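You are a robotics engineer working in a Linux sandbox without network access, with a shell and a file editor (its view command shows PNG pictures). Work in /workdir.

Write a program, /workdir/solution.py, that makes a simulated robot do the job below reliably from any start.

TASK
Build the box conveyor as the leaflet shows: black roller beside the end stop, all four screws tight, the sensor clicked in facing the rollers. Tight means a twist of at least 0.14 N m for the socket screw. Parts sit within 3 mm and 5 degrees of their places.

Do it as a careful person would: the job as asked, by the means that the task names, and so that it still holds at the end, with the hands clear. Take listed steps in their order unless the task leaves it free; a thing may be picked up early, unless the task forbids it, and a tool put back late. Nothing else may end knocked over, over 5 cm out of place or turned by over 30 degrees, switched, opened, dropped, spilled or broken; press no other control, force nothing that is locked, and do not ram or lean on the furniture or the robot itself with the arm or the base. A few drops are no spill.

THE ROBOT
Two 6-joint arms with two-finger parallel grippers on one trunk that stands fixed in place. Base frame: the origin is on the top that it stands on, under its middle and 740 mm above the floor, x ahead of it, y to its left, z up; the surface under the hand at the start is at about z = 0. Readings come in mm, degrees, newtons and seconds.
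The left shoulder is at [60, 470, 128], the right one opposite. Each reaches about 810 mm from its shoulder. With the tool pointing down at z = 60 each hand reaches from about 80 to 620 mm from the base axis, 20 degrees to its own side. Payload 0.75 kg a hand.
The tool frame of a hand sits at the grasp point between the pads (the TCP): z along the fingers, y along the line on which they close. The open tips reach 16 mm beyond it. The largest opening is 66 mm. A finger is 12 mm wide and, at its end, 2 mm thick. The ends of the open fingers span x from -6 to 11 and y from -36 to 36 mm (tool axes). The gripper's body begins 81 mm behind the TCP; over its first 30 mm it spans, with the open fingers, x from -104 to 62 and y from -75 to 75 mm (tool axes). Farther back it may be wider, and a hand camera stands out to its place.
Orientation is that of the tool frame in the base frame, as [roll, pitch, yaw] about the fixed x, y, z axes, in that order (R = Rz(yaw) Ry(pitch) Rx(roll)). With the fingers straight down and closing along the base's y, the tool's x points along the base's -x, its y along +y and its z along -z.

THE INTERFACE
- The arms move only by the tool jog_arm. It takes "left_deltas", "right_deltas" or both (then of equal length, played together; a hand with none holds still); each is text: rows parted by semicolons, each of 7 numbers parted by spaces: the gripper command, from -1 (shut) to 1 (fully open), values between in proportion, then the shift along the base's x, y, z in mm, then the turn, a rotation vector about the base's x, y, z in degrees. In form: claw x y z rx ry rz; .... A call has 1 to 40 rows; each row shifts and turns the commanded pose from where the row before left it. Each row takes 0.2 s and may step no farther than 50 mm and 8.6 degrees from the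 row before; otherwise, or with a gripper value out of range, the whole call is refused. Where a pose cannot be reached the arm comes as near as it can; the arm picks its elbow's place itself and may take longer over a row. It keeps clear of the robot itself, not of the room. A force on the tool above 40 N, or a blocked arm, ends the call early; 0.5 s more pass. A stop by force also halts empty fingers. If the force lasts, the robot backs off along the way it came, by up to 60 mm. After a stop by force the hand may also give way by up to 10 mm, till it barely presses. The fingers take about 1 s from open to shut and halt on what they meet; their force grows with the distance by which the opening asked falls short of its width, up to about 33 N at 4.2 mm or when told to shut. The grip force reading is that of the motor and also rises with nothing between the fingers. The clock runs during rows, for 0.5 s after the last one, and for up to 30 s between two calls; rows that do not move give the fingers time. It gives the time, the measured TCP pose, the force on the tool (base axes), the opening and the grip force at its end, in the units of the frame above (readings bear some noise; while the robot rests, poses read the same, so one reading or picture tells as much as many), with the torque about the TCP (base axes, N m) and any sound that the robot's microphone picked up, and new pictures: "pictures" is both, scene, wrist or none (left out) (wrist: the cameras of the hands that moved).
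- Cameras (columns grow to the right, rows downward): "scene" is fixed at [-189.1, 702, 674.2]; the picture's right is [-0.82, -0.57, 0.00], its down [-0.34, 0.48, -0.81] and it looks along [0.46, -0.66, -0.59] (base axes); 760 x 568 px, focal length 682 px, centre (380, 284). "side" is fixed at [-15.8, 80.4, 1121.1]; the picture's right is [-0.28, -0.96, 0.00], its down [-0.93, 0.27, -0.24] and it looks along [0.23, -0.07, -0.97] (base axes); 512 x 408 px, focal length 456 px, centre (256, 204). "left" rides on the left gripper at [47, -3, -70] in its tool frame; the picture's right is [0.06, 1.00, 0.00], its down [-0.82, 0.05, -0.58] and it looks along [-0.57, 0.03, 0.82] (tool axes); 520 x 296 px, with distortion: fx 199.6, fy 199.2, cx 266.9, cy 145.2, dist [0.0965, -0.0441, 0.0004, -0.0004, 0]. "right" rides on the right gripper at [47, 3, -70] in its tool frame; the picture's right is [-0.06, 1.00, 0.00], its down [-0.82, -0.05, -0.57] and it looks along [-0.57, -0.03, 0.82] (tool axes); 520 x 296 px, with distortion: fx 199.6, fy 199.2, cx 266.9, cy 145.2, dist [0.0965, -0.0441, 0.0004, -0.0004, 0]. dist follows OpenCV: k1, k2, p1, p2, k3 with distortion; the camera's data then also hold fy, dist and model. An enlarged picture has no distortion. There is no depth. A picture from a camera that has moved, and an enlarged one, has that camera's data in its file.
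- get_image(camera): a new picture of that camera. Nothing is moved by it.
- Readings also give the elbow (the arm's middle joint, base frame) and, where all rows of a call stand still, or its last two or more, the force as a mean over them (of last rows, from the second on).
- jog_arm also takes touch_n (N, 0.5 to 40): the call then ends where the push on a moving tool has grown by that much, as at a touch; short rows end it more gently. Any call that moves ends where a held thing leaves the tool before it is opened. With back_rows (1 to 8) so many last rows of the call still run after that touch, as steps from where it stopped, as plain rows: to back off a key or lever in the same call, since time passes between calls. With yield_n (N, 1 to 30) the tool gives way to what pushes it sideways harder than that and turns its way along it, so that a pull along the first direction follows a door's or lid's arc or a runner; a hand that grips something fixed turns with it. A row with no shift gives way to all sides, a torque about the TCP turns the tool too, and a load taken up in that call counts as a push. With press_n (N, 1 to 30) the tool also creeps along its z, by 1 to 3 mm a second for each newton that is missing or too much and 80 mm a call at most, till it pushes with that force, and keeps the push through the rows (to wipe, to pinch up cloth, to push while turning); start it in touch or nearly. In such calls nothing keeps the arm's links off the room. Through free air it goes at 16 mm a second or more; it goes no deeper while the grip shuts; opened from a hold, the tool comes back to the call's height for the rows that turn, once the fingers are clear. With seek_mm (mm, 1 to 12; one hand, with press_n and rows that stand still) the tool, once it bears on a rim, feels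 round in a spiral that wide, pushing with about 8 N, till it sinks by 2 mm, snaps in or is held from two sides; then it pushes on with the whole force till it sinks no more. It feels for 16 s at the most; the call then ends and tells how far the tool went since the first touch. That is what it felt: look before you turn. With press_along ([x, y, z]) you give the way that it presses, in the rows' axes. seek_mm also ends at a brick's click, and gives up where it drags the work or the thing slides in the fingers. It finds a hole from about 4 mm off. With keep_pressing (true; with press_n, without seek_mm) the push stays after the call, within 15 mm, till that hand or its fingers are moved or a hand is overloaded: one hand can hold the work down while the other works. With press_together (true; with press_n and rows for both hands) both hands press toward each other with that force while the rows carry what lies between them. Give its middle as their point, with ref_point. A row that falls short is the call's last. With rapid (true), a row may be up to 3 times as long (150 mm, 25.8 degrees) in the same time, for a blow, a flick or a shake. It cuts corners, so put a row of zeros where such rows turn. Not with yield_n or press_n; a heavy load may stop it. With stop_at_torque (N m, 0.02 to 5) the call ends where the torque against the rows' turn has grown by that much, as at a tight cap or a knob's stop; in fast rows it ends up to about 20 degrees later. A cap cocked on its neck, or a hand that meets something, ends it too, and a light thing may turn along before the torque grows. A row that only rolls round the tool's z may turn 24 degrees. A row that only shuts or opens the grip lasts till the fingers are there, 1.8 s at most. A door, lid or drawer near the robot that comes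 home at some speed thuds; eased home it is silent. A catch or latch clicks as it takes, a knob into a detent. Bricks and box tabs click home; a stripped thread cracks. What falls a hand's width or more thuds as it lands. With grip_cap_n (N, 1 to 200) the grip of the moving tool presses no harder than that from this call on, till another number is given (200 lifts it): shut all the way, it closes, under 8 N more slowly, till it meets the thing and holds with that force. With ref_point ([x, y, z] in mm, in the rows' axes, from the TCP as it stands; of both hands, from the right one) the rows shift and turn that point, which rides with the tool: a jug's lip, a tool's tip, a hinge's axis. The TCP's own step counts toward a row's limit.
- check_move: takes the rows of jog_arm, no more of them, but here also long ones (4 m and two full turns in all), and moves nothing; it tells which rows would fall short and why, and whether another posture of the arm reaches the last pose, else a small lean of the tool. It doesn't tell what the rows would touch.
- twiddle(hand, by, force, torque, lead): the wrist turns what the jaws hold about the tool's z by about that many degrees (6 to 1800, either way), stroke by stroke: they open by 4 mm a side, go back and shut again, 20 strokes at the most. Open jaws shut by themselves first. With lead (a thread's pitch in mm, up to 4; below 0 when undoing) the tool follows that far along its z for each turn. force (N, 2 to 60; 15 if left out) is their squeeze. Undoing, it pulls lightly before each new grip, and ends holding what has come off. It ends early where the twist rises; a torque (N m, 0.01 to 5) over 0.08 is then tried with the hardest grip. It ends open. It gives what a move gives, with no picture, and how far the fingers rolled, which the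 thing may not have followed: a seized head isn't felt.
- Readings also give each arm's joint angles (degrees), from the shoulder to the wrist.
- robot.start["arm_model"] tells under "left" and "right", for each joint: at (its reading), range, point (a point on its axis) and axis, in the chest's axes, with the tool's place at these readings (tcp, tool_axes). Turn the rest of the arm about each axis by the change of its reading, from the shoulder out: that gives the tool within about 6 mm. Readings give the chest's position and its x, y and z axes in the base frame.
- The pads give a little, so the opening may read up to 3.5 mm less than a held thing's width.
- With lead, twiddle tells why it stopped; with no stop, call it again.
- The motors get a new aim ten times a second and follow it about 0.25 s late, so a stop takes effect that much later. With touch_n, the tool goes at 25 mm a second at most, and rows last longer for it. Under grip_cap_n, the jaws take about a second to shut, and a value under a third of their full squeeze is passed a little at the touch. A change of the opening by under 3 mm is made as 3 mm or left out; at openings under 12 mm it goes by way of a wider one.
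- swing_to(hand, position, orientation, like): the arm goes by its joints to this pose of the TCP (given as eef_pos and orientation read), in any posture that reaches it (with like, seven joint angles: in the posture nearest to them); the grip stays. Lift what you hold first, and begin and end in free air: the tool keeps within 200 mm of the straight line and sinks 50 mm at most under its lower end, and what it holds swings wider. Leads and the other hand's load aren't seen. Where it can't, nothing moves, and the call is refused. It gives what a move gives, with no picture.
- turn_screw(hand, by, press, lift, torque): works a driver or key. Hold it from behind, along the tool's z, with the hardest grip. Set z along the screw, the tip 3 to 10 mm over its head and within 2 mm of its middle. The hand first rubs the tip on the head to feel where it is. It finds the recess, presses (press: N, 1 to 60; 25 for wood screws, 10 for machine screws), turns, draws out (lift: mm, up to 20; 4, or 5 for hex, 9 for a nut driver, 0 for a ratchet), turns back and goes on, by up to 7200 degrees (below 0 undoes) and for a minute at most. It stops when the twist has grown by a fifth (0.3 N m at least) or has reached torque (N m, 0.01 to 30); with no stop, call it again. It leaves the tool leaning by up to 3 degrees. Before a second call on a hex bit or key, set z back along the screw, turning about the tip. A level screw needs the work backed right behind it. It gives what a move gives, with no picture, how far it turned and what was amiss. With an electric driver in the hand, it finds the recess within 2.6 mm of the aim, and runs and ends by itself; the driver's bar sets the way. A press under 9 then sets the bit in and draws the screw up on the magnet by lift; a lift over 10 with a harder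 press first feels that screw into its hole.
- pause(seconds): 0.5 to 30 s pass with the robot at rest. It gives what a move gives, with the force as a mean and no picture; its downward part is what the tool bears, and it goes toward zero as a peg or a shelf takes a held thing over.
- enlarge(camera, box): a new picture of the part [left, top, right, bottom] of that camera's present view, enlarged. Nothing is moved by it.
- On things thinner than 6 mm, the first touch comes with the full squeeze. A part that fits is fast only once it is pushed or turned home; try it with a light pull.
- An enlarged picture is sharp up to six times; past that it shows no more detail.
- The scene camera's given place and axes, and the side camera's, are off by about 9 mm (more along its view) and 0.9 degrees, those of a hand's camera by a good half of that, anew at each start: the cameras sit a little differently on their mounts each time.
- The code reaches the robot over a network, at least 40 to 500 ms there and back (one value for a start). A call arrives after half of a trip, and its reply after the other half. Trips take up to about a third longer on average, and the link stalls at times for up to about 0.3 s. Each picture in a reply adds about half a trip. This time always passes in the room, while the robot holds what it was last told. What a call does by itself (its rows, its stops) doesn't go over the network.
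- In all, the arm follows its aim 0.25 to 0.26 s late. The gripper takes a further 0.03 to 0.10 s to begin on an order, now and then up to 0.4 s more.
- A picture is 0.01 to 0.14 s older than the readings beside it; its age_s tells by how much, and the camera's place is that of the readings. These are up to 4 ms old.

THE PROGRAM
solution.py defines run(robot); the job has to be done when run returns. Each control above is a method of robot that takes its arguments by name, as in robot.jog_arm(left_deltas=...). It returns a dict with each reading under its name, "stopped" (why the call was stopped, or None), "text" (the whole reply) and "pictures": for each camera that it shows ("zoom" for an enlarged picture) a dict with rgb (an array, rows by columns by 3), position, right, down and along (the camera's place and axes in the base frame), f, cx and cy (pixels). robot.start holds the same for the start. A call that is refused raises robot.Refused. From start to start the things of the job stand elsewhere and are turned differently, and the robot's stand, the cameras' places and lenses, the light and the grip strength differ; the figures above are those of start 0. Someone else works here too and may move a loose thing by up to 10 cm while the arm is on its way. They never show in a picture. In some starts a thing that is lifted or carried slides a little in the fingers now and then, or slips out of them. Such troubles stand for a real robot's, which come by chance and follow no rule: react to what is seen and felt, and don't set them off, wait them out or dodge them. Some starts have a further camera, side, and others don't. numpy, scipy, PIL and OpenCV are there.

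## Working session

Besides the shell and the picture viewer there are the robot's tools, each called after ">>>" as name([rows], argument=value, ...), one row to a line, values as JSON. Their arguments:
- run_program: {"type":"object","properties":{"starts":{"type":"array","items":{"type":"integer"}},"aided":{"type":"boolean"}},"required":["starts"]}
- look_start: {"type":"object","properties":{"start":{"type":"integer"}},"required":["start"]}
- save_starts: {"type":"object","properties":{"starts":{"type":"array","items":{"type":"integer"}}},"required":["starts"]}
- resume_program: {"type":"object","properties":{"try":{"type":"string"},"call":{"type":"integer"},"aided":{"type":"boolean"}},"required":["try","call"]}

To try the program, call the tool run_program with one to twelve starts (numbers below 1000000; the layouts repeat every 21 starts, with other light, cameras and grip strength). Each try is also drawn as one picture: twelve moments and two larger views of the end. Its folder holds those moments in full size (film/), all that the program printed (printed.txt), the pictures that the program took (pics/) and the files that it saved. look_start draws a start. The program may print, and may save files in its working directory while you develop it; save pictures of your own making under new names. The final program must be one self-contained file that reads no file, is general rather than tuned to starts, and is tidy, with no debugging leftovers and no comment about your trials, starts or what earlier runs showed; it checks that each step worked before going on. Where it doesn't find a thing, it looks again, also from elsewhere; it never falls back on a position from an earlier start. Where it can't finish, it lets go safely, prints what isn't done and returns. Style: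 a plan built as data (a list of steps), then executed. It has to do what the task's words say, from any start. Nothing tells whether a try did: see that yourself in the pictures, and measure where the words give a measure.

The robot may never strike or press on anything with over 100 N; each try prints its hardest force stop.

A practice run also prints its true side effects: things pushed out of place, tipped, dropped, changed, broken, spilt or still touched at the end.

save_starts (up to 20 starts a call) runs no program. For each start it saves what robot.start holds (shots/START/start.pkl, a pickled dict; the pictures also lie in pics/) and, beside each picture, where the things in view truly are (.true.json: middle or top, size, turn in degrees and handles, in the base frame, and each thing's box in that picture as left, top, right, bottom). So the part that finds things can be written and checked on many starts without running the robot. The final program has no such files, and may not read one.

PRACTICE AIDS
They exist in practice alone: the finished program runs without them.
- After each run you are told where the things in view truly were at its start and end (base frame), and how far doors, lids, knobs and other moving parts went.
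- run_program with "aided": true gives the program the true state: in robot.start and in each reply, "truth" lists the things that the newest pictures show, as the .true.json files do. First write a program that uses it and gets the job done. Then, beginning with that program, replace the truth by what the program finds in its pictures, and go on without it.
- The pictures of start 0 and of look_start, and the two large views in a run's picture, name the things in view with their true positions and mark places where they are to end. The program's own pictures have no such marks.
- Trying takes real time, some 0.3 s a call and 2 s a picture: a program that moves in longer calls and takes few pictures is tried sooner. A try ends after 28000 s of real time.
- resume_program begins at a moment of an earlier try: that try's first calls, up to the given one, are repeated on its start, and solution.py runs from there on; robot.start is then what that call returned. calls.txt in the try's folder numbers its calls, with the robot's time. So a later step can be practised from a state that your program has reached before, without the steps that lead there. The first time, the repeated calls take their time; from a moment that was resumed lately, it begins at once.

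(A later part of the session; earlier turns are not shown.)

```bash
cd /workdir && cat src/k_job.py
```

```text
# ---------------------------------------------------------------- the job

# Places for looking, given for the left hand: x, y, z, yaw and pitch.
SURVEY = [(330, 130, 235, 0, 0), (370, 130, 215, 70, -10), (350, 130, 215, -80, 10), (200, 130, 215, -80, 0), (220, 130, 215, 0, 20),
          (200, 150, 215, 80, 0), (300, 400, 215, 80, 0), (300, 400, 215, 0, 20), (300, 400, 215, -80, 0), (390, 400, 215, 0, 0)]
PARKING, RESTING = (300, 410, 225, 0, 0), (440, 440, 225, 0, 0)
FINGER_BOX, PIXELS_PER_MM = (150, 70, 400, 200), 3.5
IN_HAND_COVER = spread(3, 0.5, 2, 1.0, 4, 1.0)
SLIP_COVER = spread(4, 0.6, 4, 1.5, 9, 1.5)
PADS = np.array(list(product((-2, 2, 6), [0], (4, 8, 12, 15))), float)
NOTHING_TO_FIT = (ValueError, IndexError, cv2.error)  # what a fit raises if a picture offers it nothing
TIGHT, HEAD = 0.14, 11.7  # the twist asked of a screw, and the opening that the fingers read on its head


def station(arm, x, y, z, yaw, pitch):
    return shift(x, arm.sign * y, z) @ down(arm.sign * yaw, pitch)


class Job:
    def __init__(self, robot):
        self.robot, self.sounds, belief = robot, [], Belief()
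        self.arms = [Arm(robot, side, belief, self.sounds) for side in ("left", "right")]
        self.world = World(belief, self.arms)
        self.planner = Planner(self.world, self.arms)
        self.last_seen, self.lost, self.hunts, self.holder_moved = np.array([300.0, 0.0, 0.0]), False, 0, False

    # ---- moving and looking

    def travel(self, arm, goal, *beyond):
        """Takes a hand to a goal, if it can also go on from there through the poses beyond."""
        for other in self.arms:
            if other is not arm:
                self.park(other)
        route = self.planner.route(arm, goal)
        arm.check(route + [arm.joints_for(T) for T in beyond])
        arm.follow(route)

    def park(self, arm, place=PARKING):
        goal = station(arm, *place)
        if np.linalg.norm(gap_to(arm.tool, goal)[:3]) > 40:
            arm.follow(self.planner.route(arm, goal))

    def pictures(self, arm, *focus):
        """A wide view, and a close one of each set of points."""
        views = [arm.eye.view(arm.picture(), arm.gap)]
        for points in focus:
            pixels = np.clip(views[0].project(points), 0, views[0].size)
            half = np.maximum(np.ptp(pixels, axis=0) / 2 + 14, (52, 36))
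            middle = np.clip((pixels.min(0) + pixels.max(0)) / 2 + (5, -2), half, views[0].size - half)
            if half[0] < 170 and half[1] < 140:
                f = PIXELS_PER_MM * np.linalg.norm(np.mean(points, 0) - views[0].T[:3, 3])
                views.append(arm.eye.view(shrunk(arm.picture(np.r_[middle - half, middle + half]), f), arm.gap))
        return views

    def outlooks(self, arm):
        """Poses for looking about; for a second look they differ a little."""
        sway = np.array([20, 20, 0, 0, 0, 8]) * (self.hunts > 0)
        return [moved(station(arm, *place), self.planner.chance.uniform(-sway, sway)) for place in SURVEY]

    def survey(self):
        """Calibrates both hands on the frame and finds all things."""
        world, views = self.world, []
        for arm in self.arms:
            arm.open(WIDEST)
            pictures = []
            for goal in self.outlooks(arm):
                self.travel(arm, goal)
                pictures += [arm.picture()] if pictures else [arm.picture(FINGER_BOX), arm.picture()]
            arm.eye.tune(pictures[:5], arm.gap)
            own = [arm.eye.view(picture, arm.gap) for picture in pictures[1:]]
            if not any(world.find_frame([own[k] for k in order]) for order in ((2, 0, 4), (4, 3, 0), (3, 2, 1))):
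                self.hunts += 1
                raise Trouble("the frame is not in sight")
            for k in (4, 3, 0, 1, 5, 7, 8, 9, 6):
                world.observe([own[k]], world.frame)
            views += own
        world.find_room([view.eye.correct(view) for view in views])
        world.find_all(views)
        for kind in PARTS:
            if world.missing(kind):
                self.hunt(kind)

    def hunt(self, kind):
        """Looks for missing parts from other places, first from near where something was last seen."""
        world, views, self.lost, self.hunts = self.world, [], False, self.hunts + 1
        for arm in sorted(self.arms, key=lambda a: -a.sign * self.last_seen[1]):
            arm.open(WIDEST)
            for goal in sorted(self.outlooks(arm), key=lambda T: np.linalg.norm(T[:2, 3] - self.last_seen[:2])):
                self.travel(arm, goal)
                views += self.pictures(arm)
                world.tie(views[-1])
                if len(views) > 1:
                    world.search(views, kind, 0.77 if len(views) < 6 else 0.72, FLOORS[:1 if len(views) % 4 else 3])
                if not world.missing(kind):
                    return
        world.search(views, kind, 0.64, FLOORS)
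        if kind in (SENSOR, END_STOP) and world.missing(kind):
            for _, T in sorted(world.leads(views, kind, FLOORS), key=lambda lead: -lead[0])[:1]:
                world.add(kind, T)

    def look_at(self, arm, thing):
        """Pictures of a thing from where the hand is; they also renew the frame's pose if they show it."""
        views, frame = self.pictures(arm, np.vstack([corners for _, corners in thing.solids()])), self.world.frame
        if sighted(views[0], apply(raised(frame.T, WALL_TOP), frame.kind.spine), []).mean() > 0.3:
            self.world.observe(views[:1], frame)
        return views

    def approach(self, thing):
        """Brings a hand to where it has a good view of a thing, from another side each time; gives that arm."""
        solids, blockers, options = self.world.solids(), self.world.blockers([thing]), []
        for arm, yaw, pitch, far in product(self.arms, range(-180, 180, 15), (-25, 0, 25), (0, 1)):
            T = shift(*thing.T[:3, 3]) @ down(yaw, pitch) @ shift(z=-65 - 35 * far - thing.kind.radius)
            eye = (T @ arm.eye.mount)[:3, 3]
            covered = hidden(eye, apply(thing.T, thing.kind.spine), blockers).mean() + (thing.kind is SENSOR) * ramp(facing(thing.T, eye), 0.6, 0.3)
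            cost = strain(arm, T) + 100 / max(room_for(arm, T[None], WIDEST, solids)[0], 0.1) + 20 * covered + 10 * far
            options.append((cost + abs(pitch - 25 * (thing.kind is SENSOR)) / 8 + self.planner.chance.uniform(0, 8), arm, T))
        _, arm, T = min(options, key=lambda option: option[0])
        arm.open(WIDEST)
        self.travel(arm, T)
        return arm

    def sight(self, arm, thing):
        """Measures a loose thing from close by; if it is not there, looks for it round about."""
        world, views = self.world, self.look_at(arm, thing)
        if not world.confirm(views, thing):
            world.refuted.append(thing.T[:3, 3])
            world.remove(thing)
            world.search(views, thing.kind, 0.74, FLOORS)
            self.last_seen, self.lost = thing.T[:3, 3], True
            raise Trouble(f"the {thing.kind.name} is not where it was")

    def loaded(self):
        """The arm that holds a part, if any."""
        return next((arm for arm in self.arms if arm.part), None)

    def goal_of(self, kind):
        """Where the next part of a kind belongs."""
        return self.world.frame.T @ next(step.seat for step in PLAN if step.kind is kind and step not in self.world.seated)

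    def has_slipped(self, arm):
        """Whether the part has left the fingers; if so, it may have dropped into its seat, or else has to be looked for."""
        if not arm.part or -5.5 < arm.gap - arm.hold.width < 4:
            return False
        if np.linalg.norm(gap_to(arm.load(), self.goal_of(arm.part))[:3]) < 50:
            self.world.add(arm.part, self.goal_of(arm.part))
        self.last_seen, self.lost, arm.part = arm.tool[:3, 3], True, None
        return True

    def check_grip(self, arm):
        if self.has_slipped(arm):
            raise Trouble("the part is not in the fingers")

    def measure(self, arm, *focus):
        """Measures where the frame is and how the part sits in the fingers, allowing for a slip; tells whether it made the part out."""
        self.check_grip(arm)
        kind, to_part, taken = arm.part, adjoint(arm.hold.T @ shift(z=12)), arm.tool @ inv(arm.taken)
        views, blockers = self.pictures(arm, *focus), self.world.blockers()
        fit = kept = refine(kind, views, taken, to_part @ IN_HAND_COVER @ to_part.T, blockers, arm.load())
        if fit.share < (0.6 if kind in ROLLERS else 0.72):
            slips = [taken @ twist(to_part @ (x, 0, z, 0, pitch, 0)) for x, z, pitch in product((0, -8, 8), (0, 5, -7), (0, -15, 15))]
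            fits = [refine(kind, views, T, to_part @ SLIP_COVER @ to_part.T, blockers) for T in slips]
            pinched = [f for f in fits if f.good and clearances(apply(arm.tool, PADS)[None], 0.0, kind.shape.placed(f.T)).min() < 0]
            fit = max([kept] + pinched, key=lambda f: f.score + 0.08 * kept.count * (f is kept))
        if fit.good:
            sight = unit(fit.T[:3, 3] - views[0].T[:3, 3])
            doubt = 0.5 * (kind.length < 60) * sight @ (taken[:3, 3] - fit.T[:3, 3])  # the size of a small part says little of its distance
            arm.hold = Hold(inv(shift(*doubt * sight) @ fit.T) @ arm.tool, arm.hold.width, arm.hold.opening, 0.0)
            arm.taken = arm.taken if fit is kept else arm.hold.T
        self.world.observe(views, self.world.frame, blockers=kind.shape.placed(arm.load()))
        return fit.good

    # ---- picking and laying down

    def pick(self, move):
        """Takes a thing up, unless it turns out to lie elsewhere than was planned for."""
        arm, thing = move.arm, move.thing
        planned = move.tool()
        thing.misses += 0.5
        arm.open(move.hold.opening)
        self.travel(arm, planned @ shift(z=-BACK_OFF), planned, raised(planned, BACK_OFF))
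        for distance in (BACK_OFF / 2, 8):
            self.sight(arm, thing)
            change = gap_to(planned, move.tool())
            if np.linalg.norm(change[:3]) > 7 or np.linalg.norm(change[3:]) > 9:
                return
            arm.slide(move.tool() @ shift(z=-distance))
        thing.misses += 0.5
        tolerance = 1.2 if thing.kind.length < 60 else 2.4
        if arm.settle(move.tool() @ shift(z=-8), tolerance, 3) < 3 + tolerance:
            arm.slide(move.tool())
            if arm.settle(move.tool(), tolerance, 1) < 7:
                arm.open(0)
        makeshift = thing.kind is SCREW and move.spot is not None and 6 < arm.gap < 9  # by the shank: enough to lay it down elsewhere
        width = arm.gap + 1 if makeshift else move.hold.width
        if not -5.5 < arm.gap - width < 4:
            arm.open(move.hold.opening)
            arm.slide(arm.tool @ shift(z=-BACK_OFF))
            raise Trouble(f"the fingers missed the {thing.kind.name}")
        slip = untwist(inv(move.tool()) @ arm.tool) * (1, 0, 1, 0, 1, 0)
        arm.part, arm.hold = thing.kind, Hold(move.hold.T @ twist(slip), width, move.hold.opening, 0.0)
        arm.taken, arm.origin, arm.spot, arm.misses = arm.hold.T, arm.load(), move.spot, 0
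        self.world.remove(thing)
        self.lift(arm)

    def lift(self, arm):
        """Lifts the part that has been gripped; one that lies under the rim of the trunk's foot is drawn out first."""
        nearest = min(apply(arm.load(), arm.part.spine) * (1, 1, 0), key=np.linalg.norm)
        under = TRUNK_RIM + arm.part.radius + 5 - np.linalg.norm(nearest)
        if under > 0:
            arm.slide(shift(*under * unit(nearest) + 2 * Z) @ arm.tool, pace=4, free=False)
        arm.slide(raised(arm.tool, BACK_OFF), pace=10)
        self.check_grip(arm)

    def rake(self, thing):
        """Sweeps a thing a little way with the shut fingers, so that it is easier to get hold of."""
        arm, hold, sweep = self.planner.rake(thing)
        start = thing.T @ hold
        arm.open(0)
        self.travel(arm, raised(start, BACK_OFF), start, sweep @ start)
        arm.settle(raised(start, 15), 1.0, 4)
        arm.slide(raised(start, -4), pace=4, free=False)
        arm.slide(raised(sweep @ start, -4), pace=4, free=False)
        arm.slide(raised(sweep @ start, BACK_OFF))
        self.world.put(thing, shift(*sweep[:3, 3] / 2) @ thing.T)
        thing.misses = 1
        self.sight(self.approach(thing), thing)

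    def make_way(self, thing):
        """Draws the screw holder a little aside, once only, if it keeps the hands from a thing; tells whether it did."""
        holder = next(iter(self.world.of(HOLDER)), None)
        sweep = self.planner.way_aside(holder, thing) if holder and not self.holder_moved else None
        if sweep is None:
            return False
        cost, arm, hold = self.planner.handiest(HOLDER, holder.T, self.world.solids())
        if not np.isfinite(cost):
            return False
        arm.open(hold.opening)
        self.travel(arm, holder.T @ hold.T @ shift(z=-BACK_OFF), holder.T @ hold.T, sweep @ holder.T @ hold.T)
        self.world.observe(self.pictures(arm), holder)
        arm.settle(holder.T @ hold.T @ shift(z=-15), 1.2, 3)
        arm.slide(holder.T @ hold.T)
        arm.open(0)
        if abs(arm.gap - hold.width) > 5:
            raise Trouble("the fingers missed the screw holder")
        self.holder_moved, thing.misses = True, 0
        arm.slide(sweep @ arm.tool, pace=4, free=False)
        self.world.put(holder, sweep @ holder.T)
        arm.open(hold.opening)
        arm.slide(arm.tool @ shift(z=-BACK_OFF))
        self.world.observe(self.pictures(arm), holder)
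        return True

    def fetch(self, things, aside=False):
        """Takes up one of the things; one that offers no good hold is looked at closely, and then swept into the open."""
        move = self.planner.first_move(things, self.goal_of(things[0].kind), aside)
        thing = move.thing or min(things, key=lambda each: each.misses)
        stubborn = thing.misses >= (2 if move.arm else 1) and self.world.lies_loose(thing)
        if move.arm and not stubborn and (thing.confirmed or thing.kind is not SENSOR):
            return self.pick(move)
        self.sight(self.approach(thing), thing)
        if not stubborn:
            thing.misses += move.arm is None
        elif not self.make_way(thing):
            self.rake(thing)

    def let_go(self, arm):
        """Opens the fingers and backs off; gives the thing that was held."""
        thing = self.world.add(arm.part, arm.load())
        arm.part = None
        arm.open(arm.hold.opening)
        arm.slide(arm.tool @ shift(z=-BACK_OFF / 2))
        arm.slide(arm.tool @ shift(z=-BACK_OFF / 2))
        return thing

    def landing(self, arm, T):
        """How the held part is best turned to come down at T, or None if it cannot."""
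        costs, turns = rate(arm, arm.part, [arm.hold], T, self.world.solids())
        return turns[0] if np.isfinite(costs[0]) else None

    def lay_down(self, arm):
        """Lays the part on a free spot of the table from which it can be taken to its seat, or else back where it was."""
        kind, solids = arm.part, self.world.solids()
        self.measure(arm, apply(arm.load(), kind.spine))
        turned = None if arm.spot is None else self.landing(arm, raised(arm.spot, 3))
        if turned is None:
            finals = self.planner.finals(kind, self.goal_of(kind), solids)
            arm.spot = self.planner.relay(arm, kind, [arm.hold], np.zeros(1), finals, solids)[2]
            turned = None if arm.spot is None else self.landing(arm, arm.spot)
        spot = arm.origin if turned is None else raised(arm.spot @ turned, -kind.lowest(arm.spot @ turned))
        self.travel(arm, raised(spot, BACK_OFF) @ arm.hold.T)
        self.measure(arm, apply(arm.load(), kind.spine))
        arm.slide(raised(spot, 8) @ arm.hold.T)
        arm.slide(raised(spot, -3) @ arm.hold.T, pace=4, free=False)
        arm.relax()
        self.sight(arm, self.let_go(arm))

    # ---- fitting parts

    def accept(self, arm, thing, step):
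        """Looks whether a thing is home in the seat of a step, and if so counts it to the frame."""
        home = self.world.is_home(self.look_at(arm, thing), thing, step.seat)
        if home:
            self.world.build_in(thing, step)
        return home

    def insert(self, arm, step, turned):
        """Brings the held part into its seat; tells whether it is there when the hand has let go."""
        kind, world = arm.part, self.world

        def aim(height, x=0.0, y=0.0):
            return raised(world.frame.T @ shift(x, y) @ step.seat, height) @ turned @ arm.hold.T

        def height():
            return (arm.load()[:3, 3] - (world.frame.T @ step.seat)[:3, 3])[2]

        def measure():
            return self.measure(arm, *[apply(world.frame.T @ step.seat, ends) for ends in kind.ends])

        arm.misses += 1
        self.travel(arm, aim(kind.above + 22))
        measure()
        arm.slide(aim(kind.above + 4))
        measure()
        arm.settle(aim(kind.above + 3), 0.8, 2)
        arm.slide(aim(kind.entry + 2), pace=6, free=False)
        probe, inside = kind.entry - 7, kind.entry - 4
        arm.slide(aim(probe), pace=4, free=False)
        for radius in (2.0, 3.5):
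            if height() > inside:
                circle = [aim(probe, radius * np.cos(a), radius * np.sin(a)) for a in np.radians(np.arange(0, 406, 45))]
                arm.follow([arm.joints_for(T) for T in circle + [aim(probe)]], free=False)
        for _ in range(2):
            if height() < inside:
                arm.slide(aim(-4), pace=4, free=False)
                seen = measure()
                astray = np.abs(apply(arm.load(), kind.spine) - apply(world.frame.T @ step.seat @ turned, kind.spine))[:, :2].max()
                if height() < kind.play and (kind is not SCREW or (seen and astray < 3)):
                    return self.accept(arm, self.let_go(arm), step)
        self.planner.failures[arm] += 1
        arm.slide(aim(kind.above + 10))
        return False

    def seat(self, step):
        """One move towards seating a part; tells whether it is seated."""
        kind, world = step.kind, self.world
        goal, arm = world.frame.T @ step.seat, self.loaded()
        if arm:
            turned = self.landing(arm, goal) if arm.spot is None and arm.misses < 3 else None
            return self.lay_down(arm) if turned is None else self.insert(arm, step, turned)
        if world.missing(kind) and (self.lost or not world.of(kind)):
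            self.hunt(kind)
        if not world.of(kind):
            raise Trouble(f"no {kind.name} is in sight")
        astray = [thing for thing in world.of(kind) if np.linalg.norm(thing.T[:3, 3] - goal[:3, 3]) < 30]
        for thing in astray[:1]:
            for _ in range(2):
                arm = self.approach(thing)
                if self.accept(arm, thing, step):
                    return True
            self.sight(arm, thing)
        return self.fetch(astray or world.of(kind))

    def reach_down(self, place, over, opening, yaws, pitches=(0,), roll=None):
        """Brings the handier arm over a place on the frame; gives it, and its pose with the fingers' ends there."""
        options, solids = [], self.world.solids([self.world.frame])
        for arm, yaw, pitch in product(self.arms, yaws, pitches):
            T = shift(*place[:3, 3]) @ down(yaw, pitch) @ shift(z=-16)
            tools = np.array([self.world.frame.T @ raised(T, dz) for dz in (0, over)])
            cost = strain(arm, tools).mean() + 30 / max(room_for(arm, tools, opening, solids).min(), 0.1) + abs(pitch) / 4
            cost += self.planner.failures[arm] * self.planner.chance.uniform(0, 4)
            options.append((cost + (0 if roll is None else abs(arm.links.joints(tools[0])[5] - roll) / 10), arm, T))
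        _, arm, T = min(options, key=lambda option: option[0])
        self.planner.failures[arm] += 1
        arm.open(opening)
        self.travel(arm, raised(self.world.frame.T @ T, over))
        return arm, T

    def gauge(self, arm, step):
        """How far the head of a screw that has been set stands over the rail."""
        frame, halfway = self.world.frame, raised(step.seat, 4)
        views = self.pictures(arm, np.vstack([corners for _, corners in SCREW.shape.placed(frame.T @ halfway)]))
        self.world.observe(views, frame)
        cover, blockers = spread(0.7, 0.7, 4, 2, 2, 0.01), self.world.blockers()
        fits = [refine(SCREW, views, frame.T @ halfway, cover, blockers, frame.T @ raised(step.seat, z)) for z in np.linspace(0, 8, 4)]
        fit = max(fits, key=lambda f: f.score)
        if not fit.good:
            self.world.take_out(step.after)
            raise Trouble("the screw cannot be made out in its hole")
        return (inv(frame.T @ step.seat) @ fit.T)[2, 3]

    def tighten(self, step):
        """Turns a screw in with the fingers; tells whether its head is down and has twice taken more than the twist asked."""
        frame = self.world.frame
        arm, T = self.reach_down(step.seat @ shift(z=6), 25, 21, range(-180, 180, 10), roll=-145)
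        self.gauge(arm, step)
        arm.settle(raised(frame.T @ T, 12), 0.7, 3)
        arm.slide(raised(frame.T @ T, -3), pace=4, free=False)
        rail, sinking, proofs = arm.reading[2, 3], 1.0, 0
        arm.slide(raised(arm.tool, 16))
        for _ in range(16):
            out = self.gauge(arm, step)
            if out < 1.3 and proofs >= 2:
                return True
            height, aside, turns = (1.8, 2.5, [12] * 24) if out < 1.3 else (out + 1.0, 1.5, [145] * 2)
            goal = frame.T @ T @ shift(-aside)
            goal = raised(goal, rail + height + sinking - arm.calibration.reading_for(goal)[2, 3])
            arm.settle(raised(goal, 6), 0.7, 3)
            arm.slide(goal, pace=4, free=False)
            arm.relax()
            arm.open(0)
            sinking += 0.6 * (rail + height - arm.reading[2, 3])
            roll = arm.q[5]
            twists = self.stroke(arm, turns) if abs(arm.gap - HEAD) < 2 else []
            proofs += sum(felt > TIGHT + 0.04 for felt in twists) >= 2 and arm.reading[2, 3] > rail + 0.3
            arm.open(21)
            arm.slide(raised(arm.tool, 14))
            arm.roll(roll - arm.q[5])
        return False

    def stroke(self, arm, turns):
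        """Rolls the gripping hand till the fingers slip round the head, or off it; gives the twists felt."""
        twists = []
        try:
            for degrees in turns:
                if arm.gap > HEAD - 2 and sum(felt > TIGHT + 0.04 for felt in twists) < 3:
                    twists.append(arm.roll(degrees))
        except Trouble:
            if arm.gap > HEAD - 2:
                raise
        return twists

    def snapped(self):
        """Whether the sensor has been heard to snap in, and not to pop out since."""
        return [sound for sound in self.sounds if sound in ("snap", "pop")][-1:] == ["snap"]

    def click(self, step):
        """Grips the sensor low down and pushes it straight into its socket, harder and harder; tells whether it is fast."""
        if self.snapped():
            return True
        frame = self.world.frame
        arm, T = self.reach_down(step.seat @ shift(z=-3), BACK_OFF, 52, (90, -90), (0, 4, -4, 8, -8, 14, -14, 20, -20))
        self.world.observe(self.pictures(arm), frame)
        arm.slide(raised(frame.T @ T, 25))
        self.world.observe(self.pictures(arm), frame)
        goal = frame.T @ T @ shift(-2.0)
        arm.settle(raised(goal, 8), 0.7, 3)
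        arm.slide(goal, pace=4)
        arm.relax()
        try:
            arm.open(0)
            if abs(arm.gap - 23) > 2:
                self.world.take_out(step.after)
                raise Trouble("the sensor does not stand in its socket")
            q = arm.q
            for force in (5, 9, 13, 17, 22):
                if not self.snapped():
                    arm.push(q, force)
            arm.relax()
        finally:
            arm.open(52)
        arm.slide(raised(goal, BACK_OFF))
        return self.snapped()

    def clear_frame(self, step):
        """One move towards taking out what lies in the frame; tells whether it is empty."""
        if self.loaded():
            return self.lay_down(self.loaded())
        for kind in [kind for kind in PARTS if self.lost and self.world.missing(kind)]:
            self.hunt(kind)
        for thing in self.world.of(*PARTS):
            points = apply(inv(self.world.frame.T) @ thing.T, thing.kind.spine)
            if ((np.abs(points[:, 0] - 10) < 180) & (np.abs(points[:, 1]) < 70)).any():
                return self.fetch([thing], aside=True)
        return True

    def find_things(self, step):
        self.survey()
        return True

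    def rest(self, step):
        for arm in self.arms:
            self.park(arm, RESTING)
        return True

    def recover(self):
        """After trouble: finds out what the hands still hold, and gets them clear."""
        for arm in self.arms:
            with suppress(Trouble, self.robot.Refused):
                if arm.part:
                    arm.open(0)
                    if self.has_slipped(arm):
                        arm.open(arm.hold.opening)
                elif arm.opening == 0:
                    arm.open(arm.gap + 15)
                if arm.tool[2, 3] < 110:
                    arm.slide(arm.links.drawn_in(raised(arm.tool, BACK_OFF), 0))

    def do(self, step):
        """Works at a step till it is done, or till it has been tried too often."""
        self.planner.failures, self.hunts = dict.fromkeys(self.arms, 0), 0
        for _ in range(40):
            try:
                if self.hunts > 6 or (step.after and step.after not in self.world.seated and not self.do(step.after)):
                    break
                if step.action(self, step):
                    return True
            except (Trouble, self.robot.Refused, *NOTHING_TO_FIT) as trouble:
                print(f"{step.name}: {trouble}")
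                self.recover()
        return False

    def put_away(self, step):
        """One move towards empty hands; tells whether they are empty."""
        arm = self.loaded()
        return self.lay_down(arm) if arm else True


class Step:
    """What to do, with which kind of part, where that belongs on the frame, and which step must have seated it."""

    def __init__(self, name, action, kind=None, seat=None, after=None):
        self.name, self.action, self.kind, self.seat, self.after = name, action, kind, seat, after


def set_and_fasten(name, kind, seat, verb, action, depth):
    first = Step(f"set {name}", Job.seat, kind, raised(seat, depth))
    return first, Step(f"{verb} {name}", action, seat=seat, after=first)


HOLES = [shift(x, y, WALL_TOP + 8) for y in (RAIL_LINE, -RAIL_LINE) for x in (SCREW_AT, -SCREW_AT)]
PLAN = [
    Step("find the parts", Job.find_things),
    Step("clear the frame", Job.clear_frame),
    *[Step(f"seat steel roller {k + 1}", Job.seat, STEEL_ROLLER, shift(x, 0, 40) @ turn(z=90)) for k, x in enumerate(SLOTS[-2::-1])],
    Step("seat the black roller", Job.seat, BLACK_ROLLER, shift(SLOTS[-1], 0, 40) @ turn(z=90)),
    *[Step(f"seat rail {k + 1}", Job.seat, RAIL, shift(0, y, WALL_TOP + 7)) for k, y in enumerate((RAIL_LINE, -RAIL_LINE))],
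    *[step for k, hole in enumerate(HOLES) for step in set_and_fasten(f"screw {k + 1}", SCREW, hole, "tighten", Job.tighten, 5)],
    Step("seat the end stop", Job.seat, END_STOP, shift(END_WALL, 0, END_WALL_TOP + 16) @ turn(z=90)),
    *set_and_fasten("the sensor", SENSOR, shift(*SOCKET, 66), "click in", Job.click, 1),
    Step("take the hands away", Job.rest),
]
GIVING_UP = [Step("put down what is held", Job.put_away), PLAN[-1]]
```

```bash
cd /workdir && cat src/h_arm.py && cat t3.py && cat body.py
```

```text
# ---------------------------------------------------------------- moving an arm

NO_MOVE = np.array([0.03, 0.04, 0.06, 0.1, 0.1, 0.12])
WIDEST = 66.0
STIFFNESS = np.array([2.7, 2.7, 2.7, 0.4, 0.4, 0.4])  # N m per degree


class Trouble(Exception):
    """A move or a check went wrong; the step is to be tried anew."""


class Drive:
    """Keeps track of the commanded pose, and learns by how much a command must lead each joint against friction and sag."""

    FRICTION, UNDER_LOAD, SAG = (0.16, 0.35, 0.3, 0.15, 0.27, 0.2), (0, 0.87, 0.3, 0, 0, 0), (0, -1.45, -0.6, 0, -0.8, 0)
    NEARBY, LOST = 0.17, spread(5, 5, 8, 1.0, 1.0, 0.6)

    def __init__(self, links, q):
        self.links, self.x = links, np.r_[self.FRICTION, self.UNDER_LOAD, self.SAG, np.zeros(6)]
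        self.cover = spread(*np.repeat((0.06, 0.08, 0.2, self.NEARBY, 0), 6))
        self.restart(q)

    def restart(self, q):
        """The robot has set the commanded pose by itself, somewhere near these joint angles."""
        self.aim = self.links.chain(q + self.lead(q, np.zeros(6)))[1]
        self.cover[24:] = self.cover[:, 24:] = 0
        self.cover[24:, 24:] = self.LOST

    def terms(self, q, signs):
        levers = self.links.levers(*self.links.chain(q))[1]
        return np.hstack([np.diag(signs), np.diag(signs * np.abs(levers)), np.diag(levers), np.eye(6)])

    def lead(self, q, signs):
        return self.terms(q, signs) @ self.x

    def travel(self, degrees):
        keep = np.r_[np.ones(18), np.full(6, 0.93 * np.exp(-degrees / 40)), np.ones(6)]
        self.x *= keep[:24]
        self.cover = self.cover * np.outer(keep, keep) + np.diag(1 - keep ** 2) * self.NEARBY ** 2

    def learn(self, q, signs):
        """Takes in where the joints have come to rest after moving freely in these directions."""
        frames, tool = self.links.chain(q)
        axes = self.links.levers(frames, tool)[0]
        J = np.vstack([np.cross(axes, tool[:3, 3] - frames[:, :3, 3]).T * RAD, tool[:3, :3].T @ axes.T])
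        H = np.c_[self.terms(q, signs), -np.linalg.pinv(J, 1e-3)][signs != 0]
        miss = (self.links.joints(self.aim) - q - self.lead(q, signs))[signs != 0]
        self.cover[24:, 24:] += self.LOST * (np.abs(miss[:3]).max() > 1.0)
        gain = self.cover @ H.T @ np.linalg.inv(H @ self.cover @ H.T + np.diag(0.08 ** 2 + (miss / 4) ** 2))
        step, self.cover = gain @ miss, self.cover - gain @ H @ self.cover
        self.x, self.aim = self.x + step[:24], shift(*step[24:27]) @ self.aim @ turn(*step[27:])


class Arm:
    """One arm. Goals are true poses of the tool."""

    def __init__(self, robot, side, belief, sounds):
        self.robot, self.side, self.sign, self.sounds = robot, side, 1 if side == "left" else -1, sounds
        self.links = Links(robot.start["arm_model"][side], np.array(robot.start["chest position"]))
        self.calibration = Calibration(self.links, belief)
        self.take(robot.start)
        self.eye = Eye(self.calibration, inv(self.reading) @ camera_pose(robot.start["pictures"][side]))
        self.drive, self.opening = Drive(self.links, self.q), WIDEST
        self.part = self.hold = self.taken = self.origin = self.spot = None
        self.misses = 0

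    def take(self, reply):
        axes = Rotation.from_euler("xyz", reply[self.side + "_orientation"], degrees=True).as_matrix()
        self.reading = pose(reply[self.side + "_eef_pos"], axes)
        self.q, self.gap = self.links.joints(self.reading), reply[self.side + "_finger_gap"]
        return reply

    def listen(self, reply):
        self.sounds += re.findall("[a-z]+", str(reply.get("heard", "")))
        return reply

    @property
    def tool(self):
        return self.calibration.true(self.reading)

    def joints_for(self, goal):
        return self.links.joints(self.calibration.reading_for(goal))

    def picture(self, box=(0, 0, 520, 296)):
        return self.listen(self.robot.enlarge(camera=self.side, box=[int(v) for v in box]))["pictures"]["zoom"]

    def rows(self, steps):
        claw = 2 * self.opening / WIDEST - 1
        return {self.side + "_deltas": ";".join(" ".join(f"{v:.4f}" for v in (claw, *step)) for step in steps)}

    def jog(self, steps):
        return self.take(self.listen(self.robot.jog_arm(**self.rows(steps), pictures="none")))

    def check(self, joints):
        """Asks the robot about a path that folds the arm close to its own foot."""
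        path = [q for a, b in zip([self.q] + joints, joints) for q in np.linspace(a, b, 5)[1:]]
        poses = np.array([self.drive.aim, *self.links.tools(np.array(path))])
        if self.links.fold_room(poses[1:], self.gap).min() < 25:
            if "fall short" in self.robot.check_move(**self.rows([gap_to(a, b) for a, b in zip(poses, poses[1:])]))["text"]:
                raise Trouble(f"the {self.side} hand cannot get there")

    def play(self, steps, aim):
        reply, self.drive.aim = self.jog(steps), aim
        if reply["stopped"] or "out of reach" in reply["text"]:
            self.drive.restart(self.q)
            raise Trouble(f"the {self.side} arm was stopped: {reply['stopped'] or 'out of reach'}")
        return reply

    def command(self, path, pace):
        """Plays commanded joint angles, cut into rows of at most pace mm."""
        rows = [self.links.joints(self.drive.aim)]
        for q in path:
            way = gap_to(*self.links.tools(np.array([rows[-1], q])))
            turning = max(np.linalg.norm(way[3:]), np.abs(q - rows[-1]).max())
            rows += list(np.linspace(rows[-1], q, 1 + int(np.ceil(max(np.linalg.norm(way[:3]) / pace, turning / 6.5, 1))))[1:])
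        poses = [self.drive.aim]
        for T in self.links.tools(np.array(rows[1:])):
            way = gap_to(poses[-1], T)
            count = int(max(np.linalg.norm(way[:3]) / 48, np.linalg.norm(way[3:]) / 8.3)) + 1
            poses += [moved(poses[-1], way * k / count) for k in range(1, count + 1)]
        for first in range(0, len(poses) - 1, 40):
            reply = self.play([gap_to(a, b) for a, b in zip(poses[first:], poses[first + 1:first + 41])], poses[:first + 41][-1])
        return reply

    def follow(self, joints, pace=28.0, free=True):
        """Moves the joints through waypoints; a tool that is not free pushes by what it falls short."""
        drive, before, path = self.drive, self.q, []
        drive.travel(np.abs(joints[-1] - before).max())
        lead = self.links.joints(drive.aim) - before
        for q in joints:
            signs = np.sign(q - before) * (np.abs(q - before) > NO_MOVE)
            q = np.where(signs != 0, q, before)
            low, high = drive.lead(q, -np.ones(6)), drive.lead(q, np.ones(6))
            new = np.where(signs > 0, high, np.where(signs < 0, low, np.clip(lead, low, high)))
            if np.abs(new - lead).max() > 0.5:
                path.append(before + lead + 0.8 * (new - lead))
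            path.append(q + new)
            before, lead = q, new
        reply = self.command(path, pace)
        if free and signs.any():
            drive.learn(self.q, signs)
        return reply

    def slide(self, goal, pace=14.0, free=True):
        """Moves the tool in a straight line."""
        start = self.tool
        way = gap_to(start, goal)
        count = int(np.linalg.norm(way[:3]) / pace) + 1
        return self.follow([self.joints_for(moved(start, way * k / count)) for k in range(1, count + 1)], free=free)

    def settle(self, goal, tolerance=0.6, tries=5):
        """Corrects the tool's pose till it is near enough, and tells how far off it stays."""
        for left in range(tries, -1, -1):
            miss = gap_to(self.tool, goal)
            off = max(np.linalg.norm(miss[:3]), np.linalg.norm(miss[3:]))
            if off < tolerance or not left:
                return off
            self.slide(goal)

    def relax(self):
        """Takes the command back to where the joints push neither way."""
        self.command([self.q + self.drive.lead(self.q, np.zeros(6))], 28.0)

    def push(self, q, force):
        """Leads each joint from these angles by just so much that the blocked tool pushes straight down, with about that force."""
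        torques = self.links.levers(*self.links.chain(q))[1] * force / 2
        self.command([q + self.drive.lead(q, np.sign(torques) * (np.abs(torques) > 0.1)) + torques / STIFFNESS], 4.0)

    def roll(self, degrees):
        """Turns the tool about its own axis, and tells the twist that it then exerts."""
        count = int(abs(degrees) / 20) + 1
        reply = self.play([np.r_[0, 0, 0, self.drive.aim[:3, 2] * degrees / count]] * count, self.drive.aim @ turn(z=degrees))
        return -self.reading[:3, 2] @ reply[self.side + "_wrist_torque"]

    def open(self, opening):
        self.opening = float(np.clip(opening, 0, WIDEST))
        if self.jog(np.zeros((1, 6)))["stopped"]:
            self.drive.restart(self.q)

    def load(self):
        """The pose of the part in the hand."""
        return self.tool @ inv(self.hold.T)
from ld import load
import sys,re,numpy as np,glob
for d in sorted(glob.glob('runs/04[028]_start*')):
    run,start=int(d[5:8]),int(d.split('start')[1]); L=load(run,start)
    txt=open(d+'/notes.txt').read(); out=[]
    for s in re.split(r'\n(?=\d+ \d+s STEP)',txt):
        if 'tighten' not in s.split('\n')[0]: continue
        yaws=[];peaks=[]
        for l in s.splitlines():
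            if ' stroke' in l: peaks.append(max([float(x) for x in l.split()[8:]] or [0]))
            if ' gauge' in l:
                n=int(l.split()[0]); p=eval(l[l.index('['):l.index(']')+1])[:3]
                t=min([t for t in L[n][2]['truth'] if t['name']=='socket screw'],key=lambda t:np.linalg.norm(np.array(t['centre'])-p)); yaws.append(t['yaw'])
        st=[(a-b+20)%360-20 for a,b in zip(yaws,yaws[1:])][1:]
        c=np.cumsum(st); e=c[-1]-1440; 
        e2=e-st[0]
        out.append('%4d(%4d|%2d) pk %.2f'%(e,e2,st[-1],max(peaks[-3:])))
    print(run,start,' '.join(out))
import io, os
RESUME = 'RESUMEPATH'
STOP = STOPAT
SKIP = [SKIPLIST]
def _ids():
    return {k: v for k, v in globals().items() if isinstance(v, Kind) or (isinstance(v, type) and v.__module__ == Kind.__module__)} | {'PLAN%d' % k: s for k, s in enumerate(PLAN)}
def save_state(job, k, name):
    ids = {id(v): n for n, v in _ids().items()}; ids[id(job.robot)] = 'robot'
    class P(pickle.Pickler):
        def persistent_id(s, o): return ids.get(id(o))
    with open(name, 'wb') as f: P(f).dump((k, job))
def load_state(name, robot):
    ids = dict(_ids(), robot=robot)
    class U(pickle.Unpickler):
        def persistent_load(s, n): return ids[n]
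    return U(open(name, 'rb')).load()
CUR = {}
def spy(cls, name, after):
    f = getattr(cls, name)
    def g(self, *a, **k):
        r = f(self, *a, **k); after(self, r, *a, **k); return r
    setattr(cls, name, g)
def fmt(v, d=1): return ' '.join('%.*f' % (d, x) for x in v)
NAMES = {'black roller': 'brake roller', 'rail': 'guide rail', 'screw': 'socket screw', 'sensor': 'box sensor'}
def near(kind, T):
    c = [t['centre'] + [t['tilt']] for t in REC[0].truth if t['name'] == NAMES.get(kind.name, kind.name) and 'centre' in t]
    return min(c, key=lambda p: np.linalg.norm(p[:3] - T[:3, 3])) if c else None
def terr(kind, T):
    p = near(kind, T)
    return fmt(T[:3, 3] - p[:3]) if p else '-'
def where(arm):
    job, step = CUR['job'], CUR['step']
    if arm.part and step.kind is arm.part:
        S = job.world.frame.T @ step.seat; L = arm.load()
        if np.linalg.norm(L[:3, 3] - S[:3, 3]) < 70:
            e = apply(inv(job.world.frame.T), apply(L, arm.part.spine[[0, -1]])); h = apply(step.seat, arm.part.spine[[0, -1]])
            d = min((e - h, e[::-1] - h), key=np.linalg.norm)
            return 'seat ' + fmt(d.mean(0)) + ' ends ' + fmt((d[1] - d[0]) / 2)
    return 'tool ' + fmt(arm.tool[:3, 3])
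def seatpos():
    return fmt((CUR['job'].world.frame.T @ CUR['step'].seat)[:2, 3]) if CUR['step'].kind else ''
def instrument():
    spy(Arm, 'follow', lambda a, r, J, *x, **k: note('   move', a.side[0], where(a), 'miss', fmt(a.reading[:3, 3] - a.links.chain(J[-1])[1][:3, 3]), 'F', fmt(r[a.side + '_ft_force'], 0), r.get('heard') or ''))
    spy(Arm, 'push', lambda a, r, q, f: note('   push', f, fmt(a.reading[:3, 3]), a.sounds[-2:], near(SENSOR, a.tool)))
    spy(Arm, 'open', lambda a, r, o: note('   open', a.side[0], o, 'gap %.1f' % a.gap))
    spy(Job, 'measure', lambda j, r, a, *f: note('  measure', r, where(a), 'hold', fmt(untwist(inv(a.hold.T))), 'err', terr(a.part, a.load()), 'S', seatpos(), 'q', fmt(a.q[1:], 0), *CUR['fits'][-2:]))
    spy(World, 'confirm', lambda w, r, v, t, *x: note('  confirm', r, t.kind.name, fmt(t.T[:3, 3]), 'err', terr(t.kind, t.T), 'fits', *CUR['fits'][-1:]))
    spy(Job, 'gauge', lambda j, r, a, k, *x: note('  gauge', float(r), 'truth', near(SCREW, j.world.frame.T @ k.seat), 'fits', *CUR['fits'][-5:]))
    spy(World, 'search', lambda w, r, v, k, *x: k in PARTS and note('  search', k.name, len(v), [fmt(t.T[:3, 3], 0) for t in w.of(k)]))
    spy(Planner, 'first_move', lambda p, m, *x, **k: m.arm and note(" plan", m.arm.side, m.thing.kind.name, fmt(m.thing.T[:3, 3]), 'cost %.0f' % m.cost, 'tilt %.0f' % np.degrees(np.arccos(-m.tool()[2, 2] * .99999)),
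        'hold', fmt(untwist(inv(m.hold.T)), 0), 'open', m.hold.opening, 'spot', m.spot is not None and fmt(m.spot[:3, 3], 0)))
    spy(Planner, 'rake', lambda p, r, t: note(' rake', r[0].side, fmt(t.T[:3, 3]), 'way', fmt(r[2][:2, 3]), 'truth', near(t.kind, t.T)))
    spy(Planner, 'way_aside', lambda p, r, h, t: note(' aside', fmt(h.T[:3, 3]), r is not None and fmt(r[:2, 3])))
    spy(Job, 'stroke', lambda j, r, a, t: note('  stroke', len(t), 'z', a.reading[2, 3], 'gap', a.gap, fmt(r, 2)))
    spy(World, 'is_home', lambda w, r, *a: note('  home', r, *CUR['fits'][-5:]))
    spy(Eye, 'tune', lambda e, r, *a: note('  tune', float(r), fmt(e.gains, 2)))
    f0 = refine; CUR['fits'] = []
    def refine2(kind, *a, **k):
        f = f0(kind, *a, **k); CUR['fits'] = CUR['fits'][-5:] + ['%s:%.2f/%d/%.1f' % (kind.name[:3], f.share, f.count, f.fill)]; return f
    globals()['refine'] = refine2
    globals()['print'] = lambda *a: note('!!', *a)
#EXTRA
def run(robot):
    robot = Rec(robot); REC.append(robot); instrument(); first = 0
    open('src.py', 'w').write(open(__file__).read())
    if RESUME:
        first, job = load_state(RESUME, robot)
    else: job = Job(robot)
    CUR['job'] = job; out = []
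    for t in job.world.things: t.confirmed = getattr(t, 'confirmed', False)
    job.holder_moved = getattr(job, 'holder_moved', False)
    try:
        for k, step in enumerate(PLAN):
            if k < first or k in SKIP: continue
            if k >= STOP: break
            CUR['step'] = step; note('STEP', k, step.name); t0 = robot.t0 = robot.t
            if k: save_state(job, k, 'state%02d_%d.pkl' % (k, robot.n))
            ok = job.do(step); out.append('%d%s' % (robot.t - t0, '' if ok else 'FAIL'))
            if not ok: break
        else: k += 1
        save_state(job, k, 'state%02d_%d_end.pkl' % (k, robot.n))
    except Exception:
        note(traceback.format_exc()); out.append('EXC')
    import builtins; builtins.print(*out)
```

```bash
cd /workdir && ls runs/048_start85 && cat runs/048_start85/printed.txt | head -30; grep -n -i "twist\|stroke" runs/048_start85/notes.txt | head -40
```

```text
calls.txt
film
film.png
log.pkl
notes.txt
pics
printed.txt
solution.py
src.py
state01_46.pkl
state02_71.pkl
state03_103.pkl
state04_136.pkl
state05_167.pkl
state06_199.pkl
state07_233.pkl
state08_266.pkl
state09_322.pkl
state10_364.pkl
state11_395.pkl
state12_426.pkl
state13_571.pkl
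state14_605.pkl
state15_761.pkl
state16_791.pkl
state17_942.pkl
state18_998.pkl
state19_1157.pkl
state20_1190.pkl
state21_1250.pkl
state22_1282.pkl
state23_1284_end.pkl
84 55 35 33 30 34 41 36 65 54 35 48 144 40 153 35 152 62 157 30 76 40 9
364:443 578s   stroke 2 z 85.60 gap 11.50 0.08 0.11
373:456 594s   stroke 2 z 84.40 gap 11.90 0.05 0.10
380:467 608s   stroke 2 z 81.40 gap 11.90 -0.03 0.04
389:502 639s   stroke 24 z 83.70 gap 11.50 0.06 0.00 0.10 0.10 0.09 0.02 0.08 0.06 0.06 -0.01 0.05 -0.00 0.00 0.10 0.07 -0.03 0.03 0.02 -0.01 0.07 0.02 0.07 -0.02 0.01
398:537 670s   stroke 24 z 80.90 gap 11.50 0.07 0.07 0.06 0.11 0.10 0.13 0.13 0.09 0.03 0.05 -0.01 0.02 0.08 0.04 0.09 0.04 0.03 -0.00 -0.00 0.03 0.12 0.06 0.01 0.02
405:552 684s   stroke 24 z 82.80 gap 11.50 0.09 0.12 0.27 0.19 0.15 0.18
413:566 697s   stroke 24 z 81.80 gap 12.20 0.13 0.24 0.25 0.24
462:624 765s   stroke 2 z 82.60 gap 11.50 0.02 0.01
471:637 781s   stroke 2 z 83.50 gap 11.50 0.02 0.03
480:650 797s   stroke 2 z 82.50 gap 11.90 -0.02 0.05
487:683 826s   stroke 24 z 78.70 gap 11.50 0.05 0.06 0.07 0.03 0.10 0.10 0.13 0.04 0.01 0.04 0.03 -0.00 0.04 0.01 0.01 0.06 0.04 0.01 0.04 0.05 0.05 0.05 0.11 0.08
494:716 854s   stroke 24 z 79.40 gap 11.90 0.04 0.03 0.01 0.00 0.11 0.09 0.09 0.11 0.07 0.01 0.03 0.03 0.03 0.06 -0.01 0.06 0.05 -0.02 0.02 0.04 0.15 0.14 0.08 0.04
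502:733 870s   stroke 24 z 80.60 gap 11.90 0.13 0.21 0.13 0.08 0.12 0.19 0.19
511:756 889s   stroke 24 z 80.60 gap 11.90 0.13 0.19 0.13 0.14 0.17 0.12 0.21 0.11 0.05 0.11 0.16 0.25
556:810 954s   stroke 2 z 85.40 gap 11.90 -0.01 0.07
565:823 971s   stroke 2 z 83.60 gap 11.90 0.01 0.02
574:836 988s   stroke 2 z 82.60 gap 11.90 -0.01 0.08
583:871 1018s   stroke 24 z 82.30 gap 11.50 0.05 -0.01 0.03 0.15 0.04 0.01 0.04 -0.02 -0.00 -0.02 0.05 -0.01 -0.00 0.10 0.03 0.09 0.04 0.03 0.07 0.06 0.03 0.07 -0.00 0.10
590:904 1047s   stroke 24 z 82.60 gap 11.50 0.06 0.01 0.12 0.03 0.02 0.05 0.02 0.07 0.06 0.07 0.10 -0.01 0.09 0.04 -0.04 0.00 0.04 0.08 0.01 0.06 0.23 0.10 0.13 0.14
598:920 1063s   stroke 24 z 84.80 gap 11.50 0.23 0.08 0.06 0.16 0.30 0.25
607:937 1078s   stroke 24 z 83.90 gap 11.20 0.27 0.21 0.11 0.14 0.16 0.40
673:1018 1172s   stroke 2 z 83.90 gap 11.90 0.06 0.05
682:1031 1188s   stroke 2 z 81.70 gap 11.50 0.01 0.05
689:1042 1202s   stroke 2 z 81.60 gap 11.50 -0.04 0.06
698:1077 1232s   stroke 24 z 80.70 gap 11.50 0.01 0.00 -0.02 0.10 0.08 0.04 0.02 0.01 0.02 0.02 0.09 -0.01 0.07 0.10 -0.04 0.06 0.00 0.08 0.04 0.01 0.05 0.04 0.04 0.10
706:1111 1261s   stroke 24 z 79.70 gap 12.20 -0.01 0.07 0.06 -0.00 -0.04 0.01 0.03 -0.00 0.02 0.01 0.07 -0.00 0.06 0.05 0.07 0.02 0.06 0.02 0.00 0.02 0.04 0.03 0.09 0.20
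715:1129 1278s   stroke 24 z 80.20 gap 9.40 0.03 0.11 0.14 0.22 0.10 -0.06 0.21
724:1152 1297s   stroke 24 z 79.60 gap 11.20 0.07 0.15 0.24 0.34 0.13 0.08 0.13 0.15 0.14 0.08 0.09 0.19
```

```bash
cd /workdir && grep -l "stop_at_torque" runs/*/solution.py *.py | head -30; echo ---; grep -l "twiddle" runs/*/solution.py *.py | head -30; echo ---; grep -l "turn_screw" runs/*/solution.py *.py | head; echo ---; grep -h -i "twiddle\|stop_at_torque" runs/*/calls.txt | cut -c1-200 | head -40; cat rec.py; ls runs | wc -l
```

```text
runs/019_start10/solution.py
exp2.py
---
runs/016_start10/solution.py
runs/016_start12/solution.py
runs/016_start5/solution.py
runs/017_start10/solution.py
runs/017_start12/solution.py
runs/017_start5/solution.py
runs/018_start10/solution.py
runs/019_start10/solution.py
runs/020_start10/solution.py
cq.py
---
---
391 656.6 s twiddle
450 802.5 s twiddle
451 869.4 s twiddle
452 909.2 s twiddle


# ---- development only
import pickle, time, traceback
def _pack(r):
    r = dict(r)
    if r.get('pictures'):
        r['pictures'] = {c: dict(p, rgb=cv2.imencode('.png', p['rgb'])[1]) for c, p in r['pictures'].items()}
    return r
class Rec:
    def __init__(s, robot):
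        s._r = robot; s.start = robot.start; s.Refused = robot.Refused; s._f = open('log.pkl', 'wb'); s.n = 0; s.t = s.t0 = robot.start.get('t', 0); s.truth = []
        pickle.dump(('start', {}, _pack(robot.start)), s._f)
    def __getattr__(s, name):
        def call(**k):
            s.n += 1
            if s.t - getattr(s, 't0', 0) > 700: raise RuntimeError('step too long')
            try: r = getattr(s._r, name)(**k)
            except s.Refused as e:
                pickle.dump((name, k, {'refused': str(e)}), s._f); s._f.flush(); note('REFUSED', name, e); raise
            pickle.dump((name, k, _pack(r)), s._f); s._f.flush(); s.t = r.get('t', s.t); s.truth = r.get('truth') or s.truth
            return r
        return call
_N = []
def note(*a):
    np.set_printoptions(precision=2, suppress=True, linewidth=200)
    if not _N: _N.append(open('notes.txt', 'w'))
    __import__('builtins').print('%d %.0fs' % (REC[0].n, REC[0].t), *['%.2f' % v if isinstance(v, float) else v for v in a], file=_N[0], flush=True)
REC = []
118
```

```bash
cd /workdir && python3 t3.py; cat ld.py
```

```text
40 42 
40 45   75(-201| 0) pk 0.32   16(-273| 0) pk 0.29   11(-285| 3) pk 0.35   17(-271| 6) pk 0.30
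40 51   17(-276| 7) pk 0.53   17(-276| 9) pk 0.33   11(-275| 1) pk 0.33   34(-255| 0) pk 0.35
40 52   16(-272| 5) pk 0.35   16(-282| 1) pk 0.30   18(-262| 0) pk 0.32   34(-250| 2) pk 0.39
40 53   12(-270| 1) pk 0.28   30(-257| 5) pk 0.27    9(-278| 0) pk 0.24   43(-248| 1) pk 0.29
40 56   10(-267| 1) pk 0.40   35(-259| 0) pk 0.30   34(-255| 0) pk 0.35   13(-274| 1) pk 0.25
40 57   15(-271| 0) pk 0.30   73(-214| 0) pk 0.33   74(-205| 2) pk 0.33  291(   5| 2) pk 0.30
40 59   31(-257| 5) pk 0.34   12(-276| 1) pk 0.31   10(-273| 4) pk 0.28   12(-275| 1) pk 0.29
42 63   16(-272| 1) pk 0.37   41(-223| 1) pk 0.41   17(-272| 1) pk 0.34   16(-273| 1) pk 0.24
42 67   24(-277| 1) pk 0.27   18(-272| 1) pk 0.28    7(-284| 1) pk 0.37   13(-261| 5) pk 0.30
42 68   37(-253| 0) pk 0.34   15(-269| 5) pk 0.27   34(-255| 7) pk 0.36   17(-270| 6) pk 0.35
42 73  247(  16| 5) pk 0.29   75(-219| 1) pk 0.28   15(-286| 0) pk 0.26   19(-257| 1) pk 0.29
42 76   11(-275| 0) pk 0.25   19(-269| 5) pk 0.26   26(-265| 1) pk 0.28   49(-238| 0) pk 0.30
42 79   11(-285| 0) pk 0.45   16(-272| 1) pk 0.27   15(-273| 7) pk 0.38   14(-263| 1) pk 0.31
42 80   16(-271| 2) pk 0.33   60(-209| 2) pk 0.35    9(-273| 1) pk 0.26   13(-271| 0) pk 0.30
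42 82   18(-265| 1) pk 0.25   76(-213| 1) pk 0.29   14(-273| 1) pk 0.34   19(-274| 0) pk 0.30
48 85    8(-277| 0) pk 0.27   14(-275| 1) pk 0.25   15(-283| 0) pk 0.40   10(-275| 2) pk 0.34
48 86   70(-219| 1) pk 0.26   35(-253| 8) pk 0.44   14(-276| 1) pk 0.36   17(-264| 6) pk 0.29
48 87   75(-201| 2) pk 0.27   29(-259| 1) pk 0.24   13(-271| 1) pk 0.27   12(-273|19) pk 0.25
48 90   14(-275| 0) pk 0.30   71(-218| 2) pk 0.22   57(-243| 1) pk 0.27   33(-260| 0) pk 0.27
48 91   19(-269| 1) pk 0.35   18(-272| 1) pk 0.39   16(-282| 6) pk 0.29   11(-273| 0) pk 0.38
48 92   15(-265| 1) pk 0.32   74(-216| 1) pk 0.29   11(-277| 0) pk 0.28   28(-254| 1) pk 0.23
48 93   11(-272| 1) pk 0.32   64(-227| 0) pk 0.27   13(-270| 1) pk 0.36   12(-282| 1) pk 0.31
48 95   17(-254| 1) pk 0.34   17(-271| 0) pk 0.31   17(-272| 2) pk 0.26   16(-273| 1) pk 0.32
import pickle
def load(run,start):
    out=[]
    with open('runs/%03d_start%d/log.pkl'%(run,start),'rb') as f:
        while True:
            try: out.append(pickle.load(f))
            except EOFError: return out
```

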